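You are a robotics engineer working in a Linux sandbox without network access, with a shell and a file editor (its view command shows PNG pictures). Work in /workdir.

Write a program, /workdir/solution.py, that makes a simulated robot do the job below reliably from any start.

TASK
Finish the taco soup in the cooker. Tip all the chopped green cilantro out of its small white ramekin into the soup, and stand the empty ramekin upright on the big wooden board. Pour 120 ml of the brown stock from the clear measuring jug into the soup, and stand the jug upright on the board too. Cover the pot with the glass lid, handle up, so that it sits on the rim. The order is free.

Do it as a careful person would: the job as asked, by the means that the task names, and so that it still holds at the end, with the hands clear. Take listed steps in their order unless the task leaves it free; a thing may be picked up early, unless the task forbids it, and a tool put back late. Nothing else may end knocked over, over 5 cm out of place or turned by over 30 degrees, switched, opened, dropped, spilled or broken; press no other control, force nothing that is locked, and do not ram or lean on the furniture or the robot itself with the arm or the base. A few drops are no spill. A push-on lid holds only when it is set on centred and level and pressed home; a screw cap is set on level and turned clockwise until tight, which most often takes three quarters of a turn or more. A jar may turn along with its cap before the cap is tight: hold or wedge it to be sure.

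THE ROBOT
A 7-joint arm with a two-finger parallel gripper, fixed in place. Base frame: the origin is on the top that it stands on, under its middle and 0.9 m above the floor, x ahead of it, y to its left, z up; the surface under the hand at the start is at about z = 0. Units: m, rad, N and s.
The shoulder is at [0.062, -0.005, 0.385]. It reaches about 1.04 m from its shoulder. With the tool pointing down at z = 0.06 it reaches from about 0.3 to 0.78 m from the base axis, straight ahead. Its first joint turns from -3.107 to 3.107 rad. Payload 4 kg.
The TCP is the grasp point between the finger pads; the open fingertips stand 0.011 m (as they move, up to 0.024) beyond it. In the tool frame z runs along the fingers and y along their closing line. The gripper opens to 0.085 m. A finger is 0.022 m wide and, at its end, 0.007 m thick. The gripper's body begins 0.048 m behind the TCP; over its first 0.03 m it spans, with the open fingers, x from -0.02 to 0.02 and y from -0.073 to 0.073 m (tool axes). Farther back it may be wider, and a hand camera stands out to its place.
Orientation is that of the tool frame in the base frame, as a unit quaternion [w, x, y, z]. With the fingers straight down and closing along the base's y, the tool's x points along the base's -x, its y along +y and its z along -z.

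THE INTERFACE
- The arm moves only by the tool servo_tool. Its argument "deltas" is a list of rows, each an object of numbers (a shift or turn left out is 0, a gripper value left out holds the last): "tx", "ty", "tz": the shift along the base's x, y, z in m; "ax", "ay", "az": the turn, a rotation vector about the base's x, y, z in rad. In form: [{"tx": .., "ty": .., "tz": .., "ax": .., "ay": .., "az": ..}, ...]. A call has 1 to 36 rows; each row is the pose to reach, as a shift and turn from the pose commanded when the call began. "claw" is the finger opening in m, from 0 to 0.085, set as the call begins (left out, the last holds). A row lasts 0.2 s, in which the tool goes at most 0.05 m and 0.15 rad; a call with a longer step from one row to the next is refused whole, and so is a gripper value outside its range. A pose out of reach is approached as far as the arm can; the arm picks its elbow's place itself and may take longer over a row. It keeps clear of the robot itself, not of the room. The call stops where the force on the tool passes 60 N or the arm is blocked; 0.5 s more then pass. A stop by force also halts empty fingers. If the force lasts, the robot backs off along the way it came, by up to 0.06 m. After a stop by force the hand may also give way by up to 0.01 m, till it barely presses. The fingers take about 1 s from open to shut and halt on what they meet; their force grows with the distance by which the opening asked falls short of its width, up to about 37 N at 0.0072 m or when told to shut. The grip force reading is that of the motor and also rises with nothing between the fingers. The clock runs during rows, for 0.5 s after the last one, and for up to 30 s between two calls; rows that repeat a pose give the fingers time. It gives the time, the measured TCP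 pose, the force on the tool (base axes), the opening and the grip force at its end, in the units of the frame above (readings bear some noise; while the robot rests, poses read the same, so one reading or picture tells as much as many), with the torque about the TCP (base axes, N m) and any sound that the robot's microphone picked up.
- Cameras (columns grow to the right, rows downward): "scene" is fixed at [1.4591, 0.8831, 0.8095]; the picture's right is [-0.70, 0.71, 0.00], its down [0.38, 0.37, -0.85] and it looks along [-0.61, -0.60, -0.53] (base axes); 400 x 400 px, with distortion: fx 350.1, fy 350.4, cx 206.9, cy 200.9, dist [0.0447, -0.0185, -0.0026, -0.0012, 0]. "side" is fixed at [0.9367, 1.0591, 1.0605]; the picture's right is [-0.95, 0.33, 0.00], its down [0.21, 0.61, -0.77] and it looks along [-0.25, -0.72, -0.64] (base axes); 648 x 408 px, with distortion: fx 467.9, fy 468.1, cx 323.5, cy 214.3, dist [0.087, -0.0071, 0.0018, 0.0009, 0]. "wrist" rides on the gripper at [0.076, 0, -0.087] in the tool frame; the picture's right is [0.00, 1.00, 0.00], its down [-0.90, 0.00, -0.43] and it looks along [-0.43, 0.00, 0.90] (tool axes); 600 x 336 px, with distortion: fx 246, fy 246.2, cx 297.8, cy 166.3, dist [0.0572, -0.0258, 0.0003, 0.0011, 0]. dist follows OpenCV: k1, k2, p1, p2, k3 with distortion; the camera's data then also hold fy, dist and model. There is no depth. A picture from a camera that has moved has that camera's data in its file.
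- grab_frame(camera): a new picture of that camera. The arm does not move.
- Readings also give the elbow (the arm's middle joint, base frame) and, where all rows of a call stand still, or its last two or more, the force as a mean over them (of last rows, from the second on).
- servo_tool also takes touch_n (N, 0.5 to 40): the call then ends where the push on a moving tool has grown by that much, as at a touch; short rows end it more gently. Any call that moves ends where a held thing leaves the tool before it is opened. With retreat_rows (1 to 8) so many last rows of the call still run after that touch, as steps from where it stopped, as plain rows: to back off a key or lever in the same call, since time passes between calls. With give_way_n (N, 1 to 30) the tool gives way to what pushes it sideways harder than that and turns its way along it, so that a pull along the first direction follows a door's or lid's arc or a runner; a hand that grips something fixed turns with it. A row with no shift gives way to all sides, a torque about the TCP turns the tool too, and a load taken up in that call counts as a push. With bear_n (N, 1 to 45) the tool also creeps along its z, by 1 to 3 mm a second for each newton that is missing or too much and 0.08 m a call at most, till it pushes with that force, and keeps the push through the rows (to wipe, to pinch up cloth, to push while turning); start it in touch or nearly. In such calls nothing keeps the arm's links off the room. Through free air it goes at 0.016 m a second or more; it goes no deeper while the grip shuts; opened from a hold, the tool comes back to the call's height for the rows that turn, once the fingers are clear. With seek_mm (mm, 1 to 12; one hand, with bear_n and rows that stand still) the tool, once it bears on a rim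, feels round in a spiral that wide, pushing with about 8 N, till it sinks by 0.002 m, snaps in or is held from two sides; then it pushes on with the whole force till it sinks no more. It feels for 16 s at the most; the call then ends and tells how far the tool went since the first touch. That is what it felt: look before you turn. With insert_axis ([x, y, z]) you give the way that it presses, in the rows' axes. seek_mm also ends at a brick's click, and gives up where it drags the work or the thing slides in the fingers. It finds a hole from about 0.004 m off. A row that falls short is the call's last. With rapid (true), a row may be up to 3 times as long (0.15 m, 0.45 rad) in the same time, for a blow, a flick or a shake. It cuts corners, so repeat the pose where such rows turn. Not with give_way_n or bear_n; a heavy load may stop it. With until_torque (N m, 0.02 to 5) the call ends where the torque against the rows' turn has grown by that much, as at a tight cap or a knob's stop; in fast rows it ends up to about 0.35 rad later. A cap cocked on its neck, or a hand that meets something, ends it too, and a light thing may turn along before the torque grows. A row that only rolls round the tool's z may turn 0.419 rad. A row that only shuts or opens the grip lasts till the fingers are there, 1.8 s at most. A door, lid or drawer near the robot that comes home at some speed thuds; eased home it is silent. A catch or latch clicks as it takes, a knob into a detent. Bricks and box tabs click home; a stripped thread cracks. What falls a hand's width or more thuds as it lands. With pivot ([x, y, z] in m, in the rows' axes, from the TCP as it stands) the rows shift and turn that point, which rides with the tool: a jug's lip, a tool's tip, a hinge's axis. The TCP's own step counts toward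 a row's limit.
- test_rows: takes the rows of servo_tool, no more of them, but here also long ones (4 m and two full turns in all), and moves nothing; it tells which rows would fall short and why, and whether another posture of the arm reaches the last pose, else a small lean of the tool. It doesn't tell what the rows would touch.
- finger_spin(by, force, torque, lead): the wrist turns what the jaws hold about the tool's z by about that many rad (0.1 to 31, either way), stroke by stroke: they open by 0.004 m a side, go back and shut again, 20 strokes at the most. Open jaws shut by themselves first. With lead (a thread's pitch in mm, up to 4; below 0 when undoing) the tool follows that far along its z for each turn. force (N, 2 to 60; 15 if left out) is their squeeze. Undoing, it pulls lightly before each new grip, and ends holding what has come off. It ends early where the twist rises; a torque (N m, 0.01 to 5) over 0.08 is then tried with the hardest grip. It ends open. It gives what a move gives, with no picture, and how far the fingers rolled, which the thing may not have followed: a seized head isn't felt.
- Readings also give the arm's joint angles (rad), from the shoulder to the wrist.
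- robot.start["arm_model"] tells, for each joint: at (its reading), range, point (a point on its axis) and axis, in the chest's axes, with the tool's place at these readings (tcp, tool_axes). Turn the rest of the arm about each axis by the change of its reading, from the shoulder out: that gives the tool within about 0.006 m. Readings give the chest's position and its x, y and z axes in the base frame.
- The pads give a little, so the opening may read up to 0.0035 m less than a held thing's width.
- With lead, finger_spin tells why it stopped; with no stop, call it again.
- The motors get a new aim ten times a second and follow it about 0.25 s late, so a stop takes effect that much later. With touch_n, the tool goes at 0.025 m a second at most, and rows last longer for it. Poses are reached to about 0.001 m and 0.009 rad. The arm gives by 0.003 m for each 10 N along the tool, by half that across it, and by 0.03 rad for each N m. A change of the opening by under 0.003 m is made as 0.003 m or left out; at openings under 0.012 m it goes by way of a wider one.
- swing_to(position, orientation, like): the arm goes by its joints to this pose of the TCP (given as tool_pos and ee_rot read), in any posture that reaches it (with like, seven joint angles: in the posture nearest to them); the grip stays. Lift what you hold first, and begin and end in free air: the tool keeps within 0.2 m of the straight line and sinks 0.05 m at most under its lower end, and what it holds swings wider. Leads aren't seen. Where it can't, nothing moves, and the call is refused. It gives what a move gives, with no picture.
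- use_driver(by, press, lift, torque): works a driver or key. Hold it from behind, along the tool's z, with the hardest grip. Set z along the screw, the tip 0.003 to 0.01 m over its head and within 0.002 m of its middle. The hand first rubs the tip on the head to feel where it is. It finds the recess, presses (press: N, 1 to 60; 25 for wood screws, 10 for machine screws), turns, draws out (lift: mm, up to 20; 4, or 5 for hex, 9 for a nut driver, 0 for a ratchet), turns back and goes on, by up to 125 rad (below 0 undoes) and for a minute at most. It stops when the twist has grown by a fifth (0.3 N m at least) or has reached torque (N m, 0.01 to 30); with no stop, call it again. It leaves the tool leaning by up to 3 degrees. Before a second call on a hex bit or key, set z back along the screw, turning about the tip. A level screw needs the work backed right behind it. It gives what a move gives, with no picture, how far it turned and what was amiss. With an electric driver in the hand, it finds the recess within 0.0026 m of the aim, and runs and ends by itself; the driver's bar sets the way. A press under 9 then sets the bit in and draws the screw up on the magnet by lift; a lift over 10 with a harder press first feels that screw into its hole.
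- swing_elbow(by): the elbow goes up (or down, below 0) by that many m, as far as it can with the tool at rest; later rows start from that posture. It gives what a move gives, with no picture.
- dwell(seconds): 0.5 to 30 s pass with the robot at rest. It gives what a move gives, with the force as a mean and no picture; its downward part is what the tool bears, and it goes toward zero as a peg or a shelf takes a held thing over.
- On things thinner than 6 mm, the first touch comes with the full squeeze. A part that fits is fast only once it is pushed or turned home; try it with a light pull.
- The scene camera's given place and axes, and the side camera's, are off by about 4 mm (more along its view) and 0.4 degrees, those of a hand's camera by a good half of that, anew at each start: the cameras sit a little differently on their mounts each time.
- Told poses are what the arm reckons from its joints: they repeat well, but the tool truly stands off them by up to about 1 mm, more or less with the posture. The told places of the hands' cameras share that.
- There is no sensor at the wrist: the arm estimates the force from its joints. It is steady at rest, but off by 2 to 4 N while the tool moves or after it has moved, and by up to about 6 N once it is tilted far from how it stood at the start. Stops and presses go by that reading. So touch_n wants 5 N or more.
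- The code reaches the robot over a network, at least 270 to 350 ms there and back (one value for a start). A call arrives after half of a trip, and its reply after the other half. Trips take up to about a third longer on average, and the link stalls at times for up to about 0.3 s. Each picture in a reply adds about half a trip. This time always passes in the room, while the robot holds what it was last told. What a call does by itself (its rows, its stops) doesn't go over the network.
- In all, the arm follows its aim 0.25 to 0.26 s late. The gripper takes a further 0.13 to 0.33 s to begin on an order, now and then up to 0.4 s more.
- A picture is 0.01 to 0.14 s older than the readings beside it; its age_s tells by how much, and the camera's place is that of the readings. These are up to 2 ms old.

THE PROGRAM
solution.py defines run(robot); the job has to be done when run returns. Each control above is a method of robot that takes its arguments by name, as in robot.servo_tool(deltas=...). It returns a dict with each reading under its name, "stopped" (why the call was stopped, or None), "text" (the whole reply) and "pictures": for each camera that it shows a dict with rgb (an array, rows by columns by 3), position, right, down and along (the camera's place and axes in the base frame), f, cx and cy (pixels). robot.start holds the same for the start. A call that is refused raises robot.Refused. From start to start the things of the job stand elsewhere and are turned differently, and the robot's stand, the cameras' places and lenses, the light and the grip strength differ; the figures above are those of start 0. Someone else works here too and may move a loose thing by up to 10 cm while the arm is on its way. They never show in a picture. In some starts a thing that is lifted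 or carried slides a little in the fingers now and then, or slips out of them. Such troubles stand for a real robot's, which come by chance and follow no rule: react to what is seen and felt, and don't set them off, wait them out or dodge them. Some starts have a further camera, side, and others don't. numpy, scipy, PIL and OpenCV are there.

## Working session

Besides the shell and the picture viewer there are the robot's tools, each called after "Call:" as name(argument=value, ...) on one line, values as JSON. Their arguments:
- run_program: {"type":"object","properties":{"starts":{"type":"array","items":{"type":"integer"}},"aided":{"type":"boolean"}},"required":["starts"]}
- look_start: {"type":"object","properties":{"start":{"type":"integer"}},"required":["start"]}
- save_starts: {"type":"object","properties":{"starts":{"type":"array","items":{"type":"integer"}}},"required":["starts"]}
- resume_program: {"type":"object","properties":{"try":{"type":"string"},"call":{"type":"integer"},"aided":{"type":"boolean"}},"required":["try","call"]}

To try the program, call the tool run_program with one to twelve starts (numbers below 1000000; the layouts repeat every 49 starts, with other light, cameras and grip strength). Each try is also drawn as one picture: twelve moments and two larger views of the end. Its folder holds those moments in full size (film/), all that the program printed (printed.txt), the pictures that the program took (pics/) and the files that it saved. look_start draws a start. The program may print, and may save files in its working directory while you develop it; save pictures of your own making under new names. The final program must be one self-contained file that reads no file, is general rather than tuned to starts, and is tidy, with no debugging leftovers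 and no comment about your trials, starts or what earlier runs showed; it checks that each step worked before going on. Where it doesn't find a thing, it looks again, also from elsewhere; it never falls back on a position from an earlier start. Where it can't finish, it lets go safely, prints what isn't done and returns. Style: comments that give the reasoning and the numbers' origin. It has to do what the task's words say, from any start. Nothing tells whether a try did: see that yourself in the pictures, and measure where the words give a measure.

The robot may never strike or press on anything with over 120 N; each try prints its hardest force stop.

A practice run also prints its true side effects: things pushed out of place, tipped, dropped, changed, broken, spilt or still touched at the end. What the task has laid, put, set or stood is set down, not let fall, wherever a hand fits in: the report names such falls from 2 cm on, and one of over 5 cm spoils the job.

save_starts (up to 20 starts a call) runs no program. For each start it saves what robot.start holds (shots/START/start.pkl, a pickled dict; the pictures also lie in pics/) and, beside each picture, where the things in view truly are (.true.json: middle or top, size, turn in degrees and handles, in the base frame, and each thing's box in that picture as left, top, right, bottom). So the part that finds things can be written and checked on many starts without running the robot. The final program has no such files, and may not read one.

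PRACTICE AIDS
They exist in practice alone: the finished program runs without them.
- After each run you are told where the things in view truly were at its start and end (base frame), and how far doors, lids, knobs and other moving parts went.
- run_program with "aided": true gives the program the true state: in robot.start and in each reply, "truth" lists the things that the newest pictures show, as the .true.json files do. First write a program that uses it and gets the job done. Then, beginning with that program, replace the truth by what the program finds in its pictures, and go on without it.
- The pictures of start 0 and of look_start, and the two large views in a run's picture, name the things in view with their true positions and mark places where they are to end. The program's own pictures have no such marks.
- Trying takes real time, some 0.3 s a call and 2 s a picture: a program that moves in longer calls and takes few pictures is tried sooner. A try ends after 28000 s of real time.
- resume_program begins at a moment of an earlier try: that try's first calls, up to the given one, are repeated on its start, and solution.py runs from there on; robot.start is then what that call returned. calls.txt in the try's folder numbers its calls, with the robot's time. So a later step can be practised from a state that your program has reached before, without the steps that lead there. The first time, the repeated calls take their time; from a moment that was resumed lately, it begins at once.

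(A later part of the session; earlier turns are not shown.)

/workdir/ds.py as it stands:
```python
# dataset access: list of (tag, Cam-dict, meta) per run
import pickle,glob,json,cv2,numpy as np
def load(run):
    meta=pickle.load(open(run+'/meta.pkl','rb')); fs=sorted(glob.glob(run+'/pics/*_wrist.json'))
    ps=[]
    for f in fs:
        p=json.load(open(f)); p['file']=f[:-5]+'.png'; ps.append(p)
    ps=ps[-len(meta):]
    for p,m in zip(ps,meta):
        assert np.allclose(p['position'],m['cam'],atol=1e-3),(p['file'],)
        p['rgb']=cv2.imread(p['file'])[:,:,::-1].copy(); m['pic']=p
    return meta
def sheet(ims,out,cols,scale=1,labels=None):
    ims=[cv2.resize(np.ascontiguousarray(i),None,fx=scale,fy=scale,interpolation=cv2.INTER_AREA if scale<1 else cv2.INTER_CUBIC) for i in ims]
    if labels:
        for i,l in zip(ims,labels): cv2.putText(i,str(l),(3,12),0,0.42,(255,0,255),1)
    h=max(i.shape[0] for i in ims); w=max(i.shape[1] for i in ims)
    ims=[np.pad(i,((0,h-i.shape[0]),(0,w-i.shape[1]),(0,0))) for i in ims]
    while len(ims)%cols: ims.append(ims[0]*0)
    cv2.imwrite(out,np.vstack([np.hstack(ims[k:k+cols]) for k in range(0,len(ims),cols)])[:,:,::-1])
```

View /workdir/v/a.png

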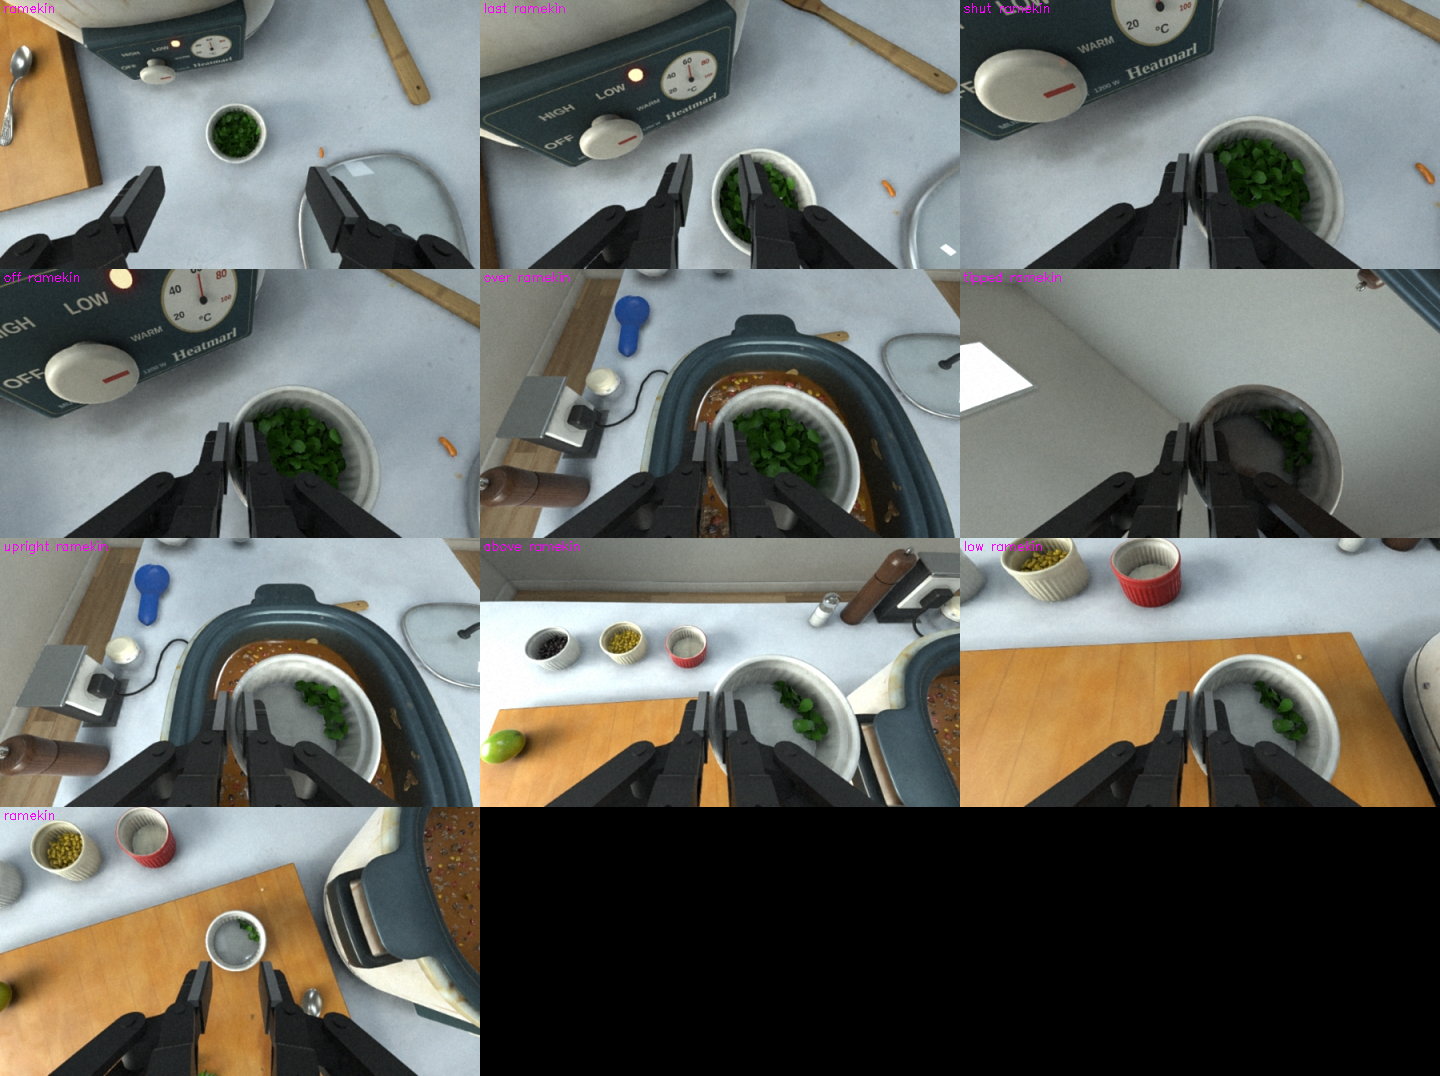

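```bash
cd /workdir && python3 - <<'E'
import ds,glob
ims=[];lab=[]
for r in sorted(glob.glob('runs/013_*')):
    m=ds.load(r); s=[x for x in m if x['tag']=='ramekin']; t=[x for x in m if x['tag']=='tipped ramekin']
    ims+=[s[0]['pic']['rgb'][116:216,248:348],s[-1]['pic']['rgb'][116:216,248:348]]; lab+=[r[14:],t[-1]['truth']['ramekin']['tilt']]
ds.sheet(ims,'v/a.png',8,1.8,lab)
m=ds.load('runs/013_start26')
sel=[x for x in m if 'jug' in x['tag']][:12]
ds.sheet([x['pic']['rgb'] for x in sel],'v/b.png',3,0.8,[x['tag'] for x in sel])
E
```

```text
(no output)
```

View /workdir/v/a.png

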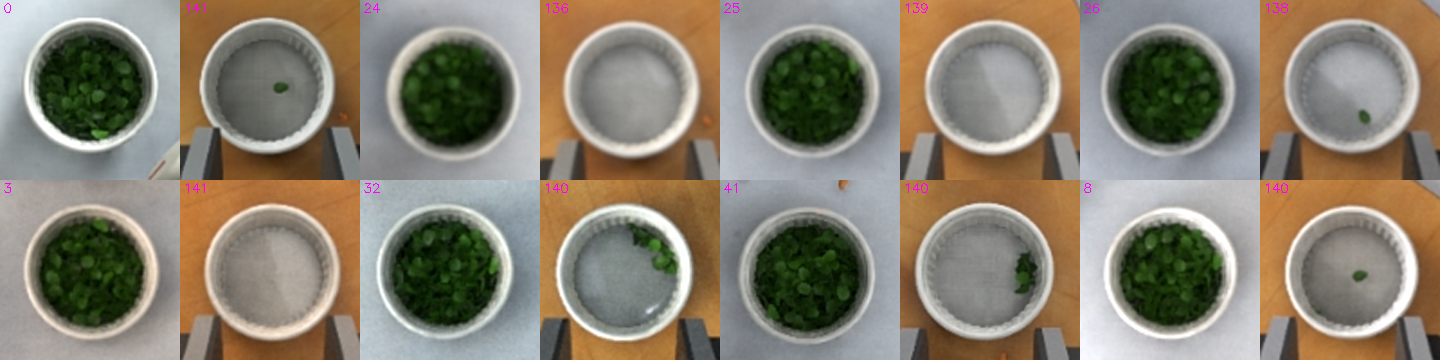

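View /workdir/v/b.png

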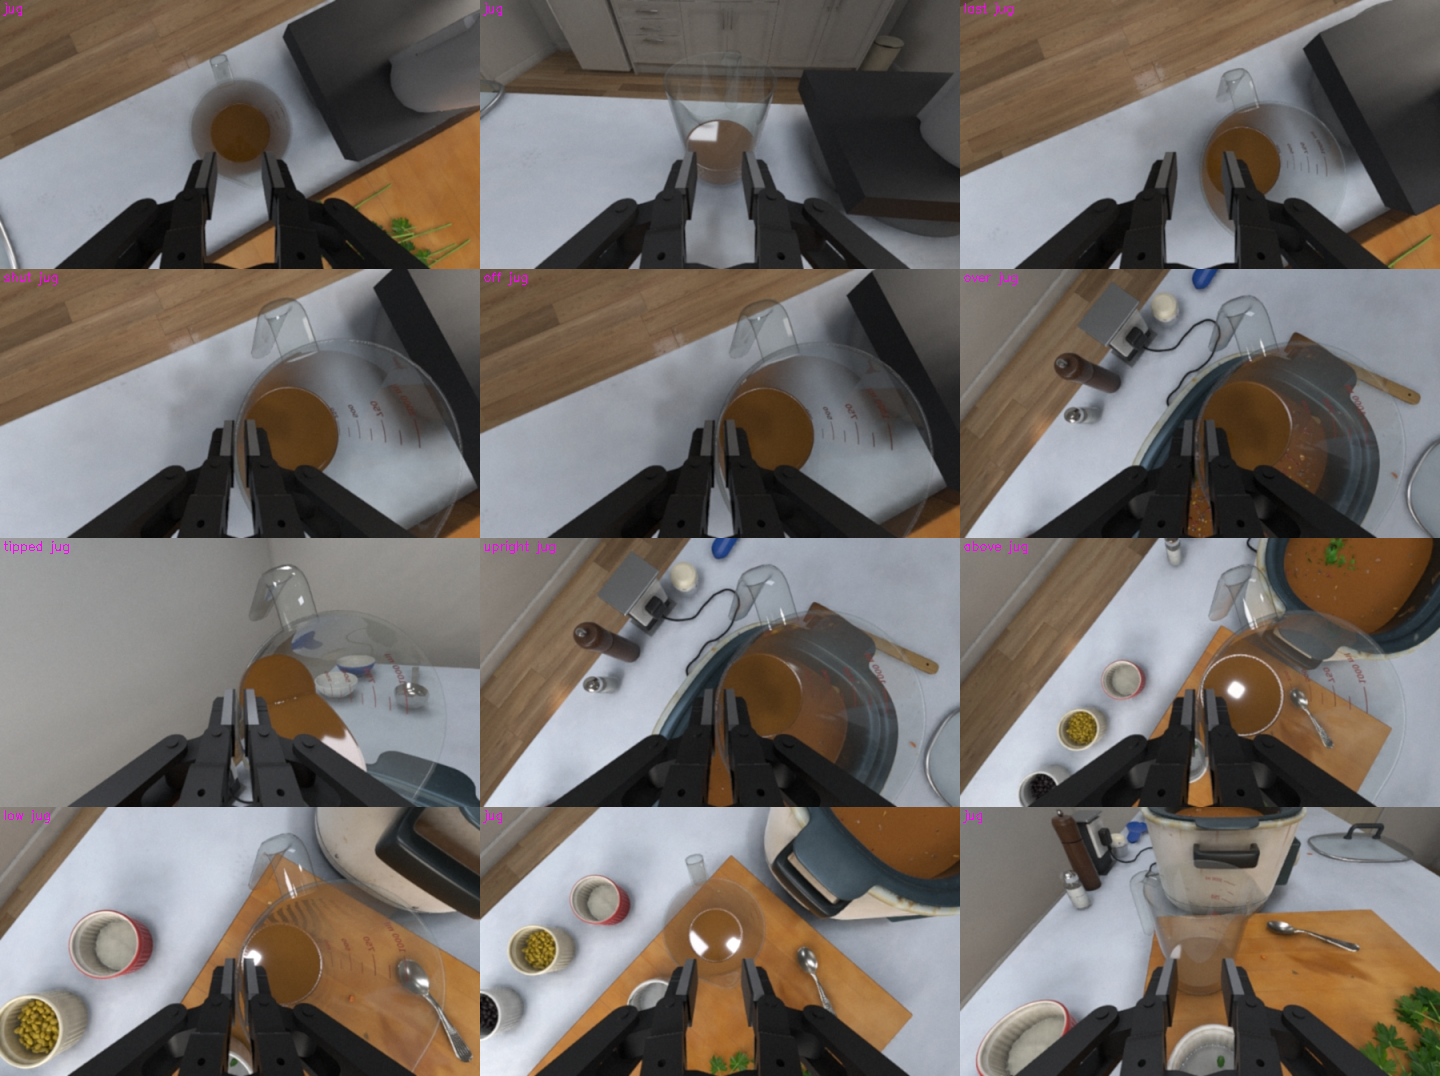

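```bash
cd /workdir
python3 - <<'E'
import ds,glob,numpy as np
ims=[];lab=[]
for r in sorted(glob.glob('runs/013_*')):
    m=ds.load(r); s=[x['pic']['rgb'] for x in m[:6]]
    ims.append(np.max(s,0)[170:336,90:510]); lab.append(r[14:]+' w%.4f'%m[0]['width'])
ds.sheet(ims[:4],'v/a.png',2,1.8,lab)
m=ds.load('runs/013_start24'); m2=ds.load('runs/013_start26')
ds.sheet([x['pic']['rgb'] for x in m[:4]+m2[:4]],'v/b.png',4,0.66)
E
```

```text
(no output)
```

View /workdir/v/a.png

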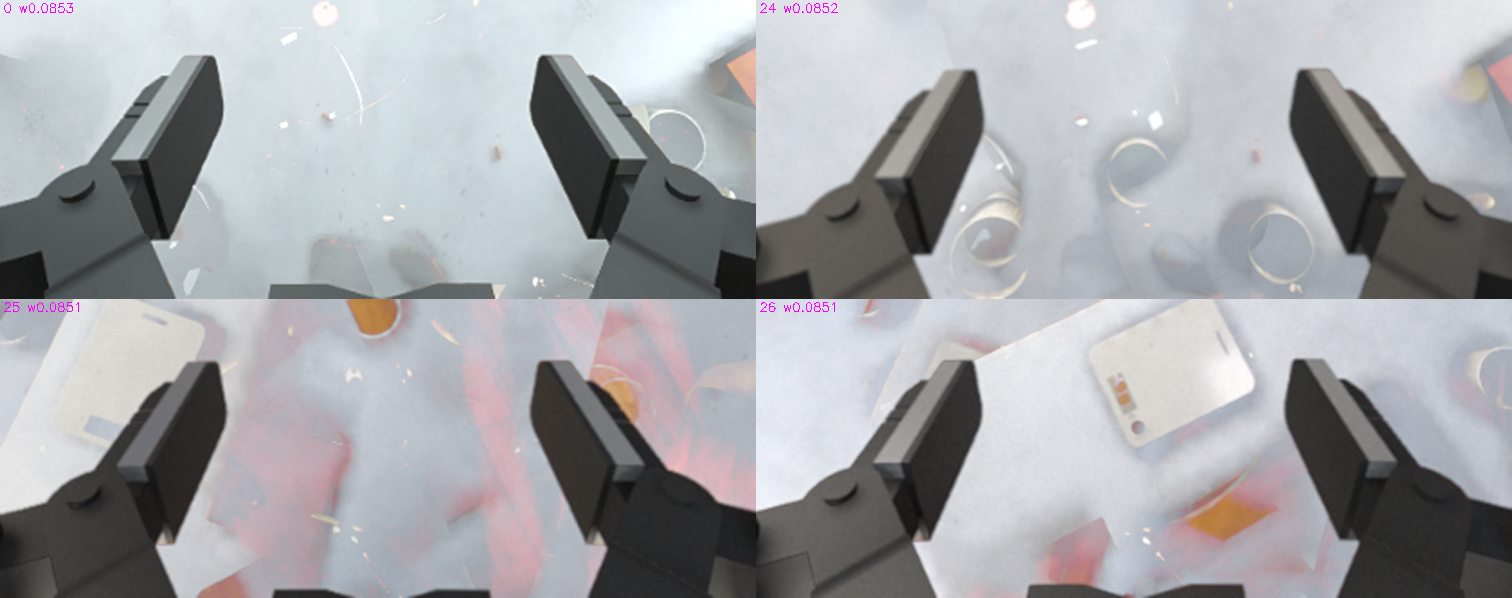

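View /workdir/v/b.png

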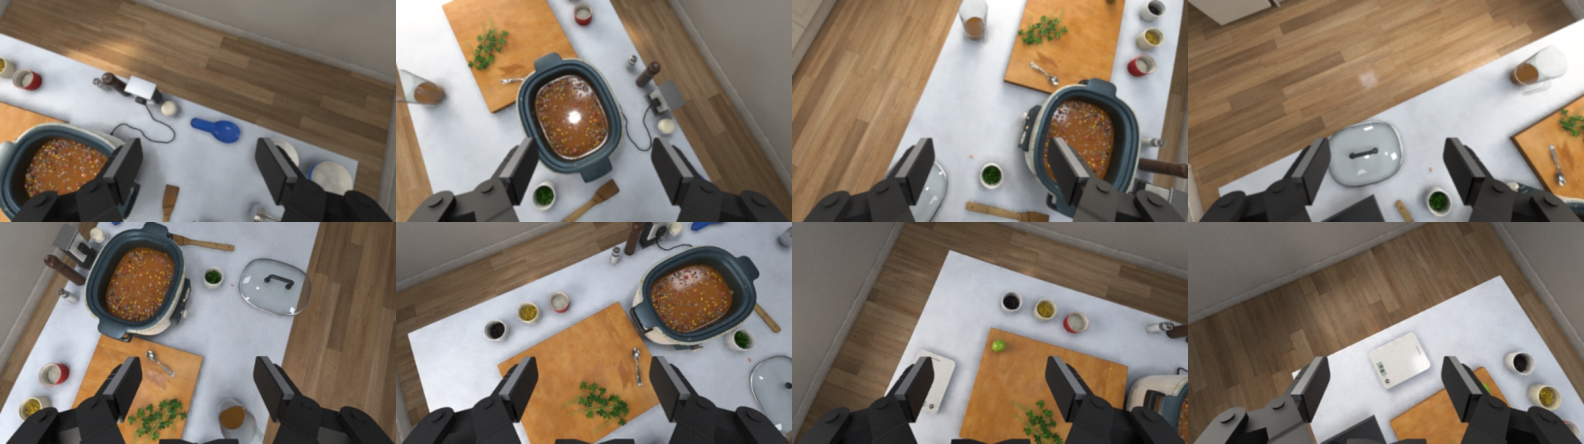

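```bash
cd /workdir && ls -la && wc -l src/*.py
```

```text
total 120
drwxr-xr-x  8 agent agent  4096 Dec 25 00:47 .
drwxr-xr-x 22 root  root   4096 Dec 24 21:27 ..
-rw-r--r--  1 agent agent   912 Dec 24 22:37 an1.py
-rw-r--r--  1 agent agent  2376 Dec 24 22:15 cam.py
-rw-r--r--  1 agent agent  1091 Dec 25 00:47 ds.py
-rw-r--r--  1 agent agent   375 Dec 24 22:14 dump.py
-rw-r--r--  1 agent agent  2432 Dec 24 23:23 fake.py
-rwxr-xr-x  1 agent agent   519 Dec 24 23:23 ff.sh
-rw-r--r--  1 agent agent   934 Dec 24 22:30 kin.py
-rw-r--r--  1 agent agent   615 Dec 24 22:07 mont.py
drwxr-xr-x  2 agent agent  4096 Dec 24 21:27 pics
drwxr-xr-x 22 agent agent  4096 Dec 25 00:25 runs
-rw-r--r--  1 agent agent   639 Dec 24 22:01 sheet.py
drwxr-xr-x 62 agent agent  4096 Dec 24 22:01 shots
-rw-r--r--  1 agent agent 40348 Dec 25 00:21 solution.py
drwxr-xr-x  2 agent agent  4096 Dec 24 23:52 src
drwxr-xr-x  3 agent agent  4096 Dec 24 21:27 start0
-rw-r--r--  1 agent agent   638 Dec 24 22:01 tab.py
drwxr-xr-x  2 agent agent  4096 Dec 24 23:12 v
  416 src/a_motion.py
  345 src/c_job.py
   54 src/dev0.py
   19 src/t1.py
   27 src/t2.py
   28 src/t3.py
   69 src/t4.py
   71 src/truth_stub.py
 1029 total
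```

```bash
cd /workdir && cat src/a_motion.py
```

```text
import cv2
import numpy as np
from scipy import ndimage
from scipy.optimize import least_squares
from scipy.spatial.transform import Rotation

UP = np.array([0.0, 0.0, 1.0])
rad = np.radians


class Trouble(Exception):
    """A step did not work out; the text says what was seen or felt."""


# ------------------------------------------------------------------ geometry
# All of these work on one value or on whole arrays of them.

def norm(v):
    return np.linalg.norm(v, axis=-1)


def unit(v):
    return v / np.maximum(norm(v), 1e-9)[..., None]


def vec(*parts):
    return np.stack(np.broadcast_arrays(*parts), -1).astype(float)


def heading(angle):
    return vec(np.cos(angle), np.sin(angle), 0.0)


def bearing(v):
    return np.arctan2(v[..., 1], v[..., 0])


def wrap(angle, period=2 * np.pi):
    return (angle + period / 2) % period - period / 2


def turn(v):
    """Rotation matrices of rotation vectors."""
    v = np.array(v, float)
    return Rotation.from_rotvec(v.reshape(-1, 3)).as_matrix().reshape(v.shape + (3,))


def turn_of(R):
    """Rotation vectors of rotation matrices."""
    m = R - flip(R)
    axis = vec(m[..., 2, 1], m[..., 0, 2], m[..., 1, 0])
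    angle = np.arctan2(norm(axis), np.trace(R, axis1=-2, axis2=-1) - 1)
    return unit(axis) * angle[..., None]


def spin(angle):
    return turn(vec(0.0, 0.0, angle))


def flip(R):
    return np.swapaxes(R, -1, -2)


def apply(R, v):
    return (R @ np.asarray(v, float)[..., None])[..., 0]


def tool_axes(along, closing):
    return np.stack([np.cross(closing, along), closing, along], -1)


def grid(*axes):
    """Every combination of the given values, one flat array for each axis."""
    return [a.ravel() for a in np.meshgrid(*axes, indexing="ij")]


# ------------------------------------------------------- the arm and the room

SHOULDER = np.array([0.062, -0.005, 0.385])
TCP_TO_WRIST = 0.31      # from the arm model
REACH = 0.735            # of the wrist from the shoulder, with the arm stretched
# The arm's weight in N (its maker's link masses), lumped at the joints and the TCP, and the
# most that the shoulder holds by that reckoning: stretched out, it cannot lift the lid.
WEIGHTS = 9.81 * np.array([0, 0, 1.05, 1.25, 0.6, 1.0, 1.4, 0.4])
SHOULDER_TORQUE = 35.8
CLEAR_Z = 0.24           # 4 cm over the cooker, the tallest thing on the counter

# The hand as balls (x, y, z, radius in the tool frame), with the jaws about 3 cm
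# open: finger tips, knuckles, body, wrist, camera, sensor bar and cable box.
HAND = np.array([
    [0, 0.018, 0.008, 0.014], [0, -0.018, 0.008, 0.014],
    [0, 0.026, -0.03, 0.022], [0, -0.026, -0.03, 0.022],
    [0, 0.040, -0.062, 0.025], [0, -0.040, -0.062, 0.025],
    [0, 0, -0.10, 0.045], [0, 0, -0.15, 0.045], [0, 0, -0.20, 0.045],
    [0, 0, -0.25, 0.045], [0, 0, -0.31, 0.055], [0.078, 0, -0.099, 0.03],
    [0.055, 0.025, -0.153, 0.027], [0.055, -0.025, -0.153, 0.027],
    [-0.04, 0, -0.103, 0.027]])


class Block:
    """An upright block with rounded vertical edges; a cylinder is one too."""

    def __init__(self, xy, yaw, half, corner, z_range):
        self.xy, self.yaw, self.corner = np.array(xy[:2]), yaw, corner
        self.half, self.z_range = np.array(half), z_range

    def flat_gap(self, P):
        dx, dy = P[..., 0] - self.xy[0], P[..., 1] - self.xy[1]
        c, s = np.cos(self.yaw), np.sin(self.yaw)
        a = abs(c * dx + s * dy) - self.half[0] + self.corner
        b = abs(c * dy - s * dx) - self.half[1] + self.corner
        return corner_gap(a, b) - self.corner

    def gap(self, P):
        low, high = self.z_range
        return corner_gap(self.flat_gap(P), np.maximum(low - P[..., 2], P[..., 2] - high))


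def corner_gap(a, b):
    return np.hypot(np.maximum(a, 0), np.maximum(b, 0)) + np.minimum(np.maximum(a, b), 0)


def post(xy, radius, top):
    return Block(xy, 0.0, (radius, radius), radius, (-1.0, top))


# The robot's own fixed parts, measured in the fixed cameras' pictures.
PLATE = Block((0.012, 0.037), 0.0, (0.112, 0.178), 0.0, (0.06, 0.105))
POLE = post((-0.055, 0.172), 0.035, 0.95)
COLUMN = post(SHOULDER, 0.06, 0.44)
COUNTER = Block((0, 0), 0.0, (9, 9), 0.0, (-1.0, 0.0))


class Arm:
    """Kinematics for many postures at once, to foresee what the servo will do."""

    def __init__(self, start):
        model, chest = start["arm_model"], np.array(start["chest position"])
        self.at = np.array(model["at"])
        self.low, self.high = np.array(model["range"]).T
        points = np.vstack([model["point"], model["tcp"]]) + chest
        self.root, self.links = points[0], np.diff(points, axis=0)
        self.axes = unit(np.array(model["axis"]))
        self.tool = np.array(model["tool_axes"]).T
        self.cross = np.cross(np.eye(3), self.axes[:, None, :])

    def forward(self, Q):
        """The seven joints' points and the TCP, the joints' axes, the tool's axes."""
        a = (Q - self.at)[:, :, None, None]
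        turns = np.eye(3) + np.sin(a) * self.cross + (1 - np.cos(a)) * (self.cross @ self.cross)
        points, axes, R = np.empty((len(Q), 8, 3)), np.empty((len(Q), 7, 3)), np.eye(3)
        points[:, 0] = self.root
        for j in range(7):
            R = R @ turns[:, j]
            axes[:, j] = R @ self.axes[j]
            points[:, j + 1] = points[:, j] + R @ self.links[j]
        return points, axes, R @ self.tool

    def step(self, Q, p, R, damping):
        """The smallest joint change toward a pose, which is how the servo moves too."""
        points, axes, now = self.forward(Q)
        J = np.concatenate([np.cross(axes, points[:, 7:] - points[:, :7]), axes], 2)
        miss = np.concatenate([p - points[:, 7], turn_of(R @ flip(now))], 1)
        dq = apply(J, np.linalg.solve(flip(J) @ J + damping * np.eye(6), miss[..., None])[..., 0])
        return Q + dq / np.maximum(1, abs(dq).max(1, keepdims=True) / 0.5)

    def postures(self, p, R):
        """Six postures a pose (elbow left, up, right; wrist either way): pose index, angles."""
        index, side = grid(np.arange(len(p)), [-0.7, 0.0, 0.7])
        p, R = p[index], R[index]
        azimuth = bearing(p - TCP_TO_WRIST * R[:, :, 2] - SHOULDER)
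        Q = vec(azimuth + 0.8 * side, 0.6, side, 1.5, 0.0, 1.0, 0.0)
        for damping in [1e-2] * 6 + [1e-4] * 10:
            Q = self.step(Q, p, R, damping)
        other = Q * [1, 1, 1, 1, 1, -1, 1] + [0, 0, 0, 0, np.pi, 0, np.pi]
        return np.tile(index, 2), wrap(np.vstack([Q, other]))

    def track(self, Q, P, R, blocks, load, weight):
        """Follow paths P, R (path, step, ...) from postures Q with a load (balls in the tool
        frame, for each path) of some weight. Gives the last postures and each path's ease:
        1 with room to spare everywhere, 0 or less where it cannot be gone."""
        Q, ease = Q.copy(), np.ones(len(Q))
        for k in range(P.shape[1]):
            i = np.flatnonzero(ease > 0)
            if not len(i):
                break
            q = self.step(self.step(Q[i], P[i, k], R[i, k], 1e-4), P[i, k], R[i, k], 1e-5)
            points, axes, now = self.forward(q)
            miss = norm(points[:, 7] - P[i, k]) + 0.2 * norm(turn_of(R[i, k] @ flip(now)))
            spare = np.minimum(q - self.low, self.high - q).min(1)
            gap = self.gap(points, now, blocks, load[i])
            levers = apply(points - points[:, 1:2], np.cross(axes[:, 1], UP))
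            torque = abs(levers @ WEIGHTS + (levers[:, 7] + 0.03) * weight[i])
            # A joint that has to race is near a singular posture, where forecasts fail.
            race = abs(q - Q[i]).max(1)
            ease[i] = np.min([ease[i], (spare - 0.08) / 0.35, gap / 0.035, (0.6 - race) / 0.35,
                              (SHOULDER_TORQUE - torque) / 1.5, 2 - miss / 0.002], 0)
            Q[i] = q
        return Q, ease

    @staticmethod
    def gap(points, R, blocks, load):
        """The least distance of the arm, the hand and its load from the blocks and itself."""
        centres, radii = hand_balls(points[:, 7], R, load)
        shoulder, elbow, wrist = points[:, 1:2], points[:, 3:4], points[:, 5:6]
        share = np.array([0.4, 0.7, 1.0])[:, None]
        upper, fore = shoulder + share * (elbow - shoulder), wrist + share * (elbow - wrist)
        links = np.concatenate([upper, fore], 1)
        gaps = [b.gap(links).min(1) - 0.055 for b in blocks + [POLE, COUNTER]]
        gaps += [(norm(centres - upper[:, j:j + 1]) - radii).min(1) - 0.06 for j in range(3)]
        return np.min(gaps + [hand_gap(centres, radii, blocks)], 0)


def hand_balls(p, R, load):
    balls = np.concatenate([np.broadcast_to(HAND, (len(R),) + HAND.shape), load], 1)
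    return p[:, None] + balls[..., :3] @ flip(R), balls[..., 3]


def hand_gap(centres, radii, blocks):
    gaps = [(b.gap(centres) - radii).min(1) for b in blocks + [PLATE, POLE, COLUMN]]
    # The finger tips work close over the counter by design; the rest must not.
    return np.min(gaps + [(centres[:, 2:len(HAND), 2] - HAND[2:, 3]).min(1)], 0)


# ------------------------------------------------------------ paths and plans
# A "state" is x, y, z, yaw, tilt of a carried thing: its reference point (the lip that
# pours, or the lid's middle), the heading of its x axis and how far it tips that way.

def lerp(a, b, count):
    share = np.linspace(0, 1, count + 1)[1:, None]
    return a[..., None, :] + share * (b - a)[..., None, :]


def polar(states):
    d = states[..., :2] - SHOULDER[:2]
    return np.concatenate([vec(norm(d), bearing(d)), states[..., 2:]], -1)


def between(a, b, around=False, fine=1.0):
    """States from a to b, some 4 cm or 8 degrees apart; around the shoulder if asked."""
    span = np.maximum(norm((b - a)[..., :3]) / 0.04, abs(b - a)[..., 3:].max(-1) / 0.14)
    count = int(np.ceil(max(np.max(span) * fine, 1)))
    if not around:
        return lerp(a, b, count)
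    s = lerp(polar(a), polar(b), count)
    xy = SHOULDER[:2] + s[..., :1] * heading(s[..., 1])[..., :2]
    return np.concatenate([xy, s[..., 2:]], -1)


def attitude(states):
    return spin(states[..., 3]) @ turn(vec(0.0, states[..., 4], 0.0))


def tool_pose(states, grip_p, grip_R):
    """The TCP's pose for a thing's state, with the grip given in the thing's frame."""
    R = attitude(states)
    return states[..., :3] + apply(R, grip_p), R @ grip_R


def within_reach(states, grip_p, grip_R):
    """The states, drawn in toward the shoulder where the wrist would be over 0.70 m from
    it (the stretched arm makes 0.735 m)."""
    p, R = tool_pose(states, grip_p, grip_R)
    wrist = p - TCP_TO_WRIST * R[..., 2] - SHOULDER
    excess = norm(wrist[..., :2]) - np.sqrt(np.maximum(0.70 ** 2 - wrist[..., 2] ** 2, 0))
    states = states.copy()
    states[..., :2] -= np.maximum(excess, 0)[..., None] * unit(wrist[..., :2])
    return states


def at_height(states, z):
    states = np.array(states, float)
    states[..., 2] = z
    return states


class Plans:
    """Rival plans, one row each in a set of named arrays. Every plan has a grip (grip_p,
    grip_R), a load and its weight, a state, a posture Q, its ease so far and a cost."""

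    def __init__(self, arm, **columns):
        self.arm, self.columns = arm, columns

    def __getattr__(self, name):
        return self.columns[name]

    def __len__(self):
        return len(self.cost)

    def take(self, index):
        return Plans(self.arm, **{k: v[index] for k, v in self.columns.items()})

    def branch(self, count):
        """Each plan count times over, and the number of each copy."""
        index, option = grid(np.arange(len(self)), np.arange(count))
        return self.take(index), option

    def note(self, **columns):
        return Plans(self.arm, **{**self.columns, **columns})

    def go(self, goal, blocks, around=False, loaded=True):
        """Move on to the goal states and keep the plans that get there."""
        if not len(self):
            raise Trouble("no room for the hand within the arm's reach")
        path = between(self.state, goal, around)
        P, R = tool_pose(path, self.grip_p[:, None], self.grip_R[:, None])
        load = self.load if loaded else self.load[:, :0]
        Q, ease = self.arm.track(self.Q, P, R, blocks, load, self.weight)
        plans = self.note(Q=Q, state=goal, ease=np.minimum(self.ease, ease),
                          cost=self.cost + 0.02 * norm(Q - self.Q))
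        if not (ease > 0).any():
            raise Trouble("no clear way within the arm's reach")
        return plans.take(ease > 0)

    def fitting(self, column, blocks):
        """The plans that leave the hand room and the wrist in reach at these states: a quick
        sieve before the ways there are followed."""
        p, R = tool_pose(self.columns[column], self.grip_p, self.grip_R)
        spare = REACH - norm(p - TCP_TO_WRIST * R[..., 2] - SHOULDER)
        ease = np.minimum(hand_gap(*hand_balls(p, R, self.load), blocks), spare) / 0.035
        return self.note(ease=np.minimum(self.ease, ease)).take(ease > 0)

    def go_to(self, column, blocks, **options):
        return self.go(self.columns[column], blocks, **options)

    def best(self, count, each=None):
        """The count best plans; if a column is named, only one for each value in it."""
        order = np.argsort(self.cost + 3 * (1 - self.ease) ** 2)
        if each:
            order = order[np.sort(np.unique(self.columns[each][order], True)[1])]
        return self.take(order[:count])


# ------------------------------------------------------------------ the robot

class Hand:
    """The robot's calls, with absolute poses and a check that each move arrived."""

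    def __init__(self, robot):
        self.robot, self.arm = robot, Arm(robot.start)
        self.read(robot.start)
        self.p, self.R = self.seen_p, self.seen_R

    def read(self, reply):
        w, x, y, z = reply["ee_rot"]
        self.seen_p = np.array(reply["tool_pos"])
        self.seen_R = Rotation.from_quat([x, y, z, w]).as_matrix()
        self.q, self.width = np.array(reply["joint angles"]), reply["width"]
        self.reply = reply

    def rows(self, P, R):
        deltas = np.concatenate([P - self.p, turn_of(R @ self.R.T)], 1)
        return [dict(zip(("tx", "ty", "tz", "ax", "ay", "az"), map(float, d))) for d in deltas]

    def follow(self, P, R, speed=0.04, spin_speed=0.12, **options):
        """Go through the poses at up to speed (m) and spin_speed (rad) a row, easing in and
        out of each call so that nothing sloshes. True unless a touch_n ended it early."""
        P, R = np.vstack([[self.p], P]), np.vstack([[self.R], R])
        turns = turn_of(R[1:] @ flip(R[:-1]))
        legs = np.maximum(norm(np.diff(P, axis=0)) / speed, norm(turns) / spin_speed)
        clock = np.r_[0, np.cumsum(legs + 1e-6)]
        # Rows are turns from the call's first pose, so a call stays well under half a turn.
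        calls = int(max(np.ceil(clock[-1] / 30), np.ceil(norm(turns).sum() / 2.6), 1))
        length = clock[-1] / calls
        count = int(np.ceil(length)) + (3 if length > 1 else 0)
        pace = np.minimum(np.minimum(np.arange(1, count + 1), np.arange(count, 0, -1)), 4)
        while pace.max() / pace.sum() * length > 1.001:
            pace = np.insert(pace, len(pace) // 2, 4)
        for call in range(calls):
            t = (call + np.cumsum(pace) / pace.sum()) * length
            i = np.clip(np.searchsorted(clock, t) - 1, 0, len(legs) - 1)
            share = ((t - clock[i]) / (clock[i + 1] - clock[i]))[:, None]
            p, r = P[i] + share * (P[i + 1] - P[i]), turn(share * turns[i]) @ R[i]
            self.read(self.robot.servo_tool(deltas=self.rows(p, r), **options))
            if not self.arrived(p[-1], r[-1]):
                if "touch_n" in options and self.reply["stopped"]:
                    return False
                raise Trouble(f"the arm fell short ({self.reply['stopped'] or 'out of reach'})")
        return True

    def arrived(self, p, R):
        """A call that falls short leaves the robot aiming at where it got to."""
        there = (not self.reply["stopped"] and norm(self.seen_p - p) < 0.012
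                 and norm(turn_of(R @ self.seen_R.T)) < 0.06)
        self.p, self.R = (p, R) if there else (self.seen_p, self.seen_R)
        return there

    def move(self, p, R=None, **options):
        return self.follow([p], [self.R if R is None else R], **options)

    def back_off(self, shift):
        """A short, slow move out of whatever went wrong, taken as it comes."""
        P = self.p + lerp(np.zeros(3), shift, 6)
        self.read(self.robot.servo_tool(deltas=self.rows(P, np.tile(self.R, (6, 1, 1)))))
        self.p, self.R = self.seen_p, self.seen_R

    def swing(self, p, R, q):
        x, y, z, w = Rotation.from_matrix(R).as_quat()
        try:
            self.read(self.robot.swing_to(position=p.tolist(), orientation=[w, x, y, z],
                                          like=q.tolist()))
        except self.robot.Refused:
            return False
        if not self.arrived(p, R):
            raise Trouble(f"a swing fell short ({self.reply['stopped']})")
        return True

    def jaws(self, opening):
        """Set the jaws; six rows cover their delay and their travel."""
        self.read(self.robot.servo_tool(deltas=[{"tz": 0.0}] * 6, claw=opening))

    def look(self, camera="wrist"):
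        return self.robot.grab_frame(camera=camera)["pictures"][camera]

    def wait(self, seconds):
        self.read(self.robot.dwell(seconds=seconds))
```

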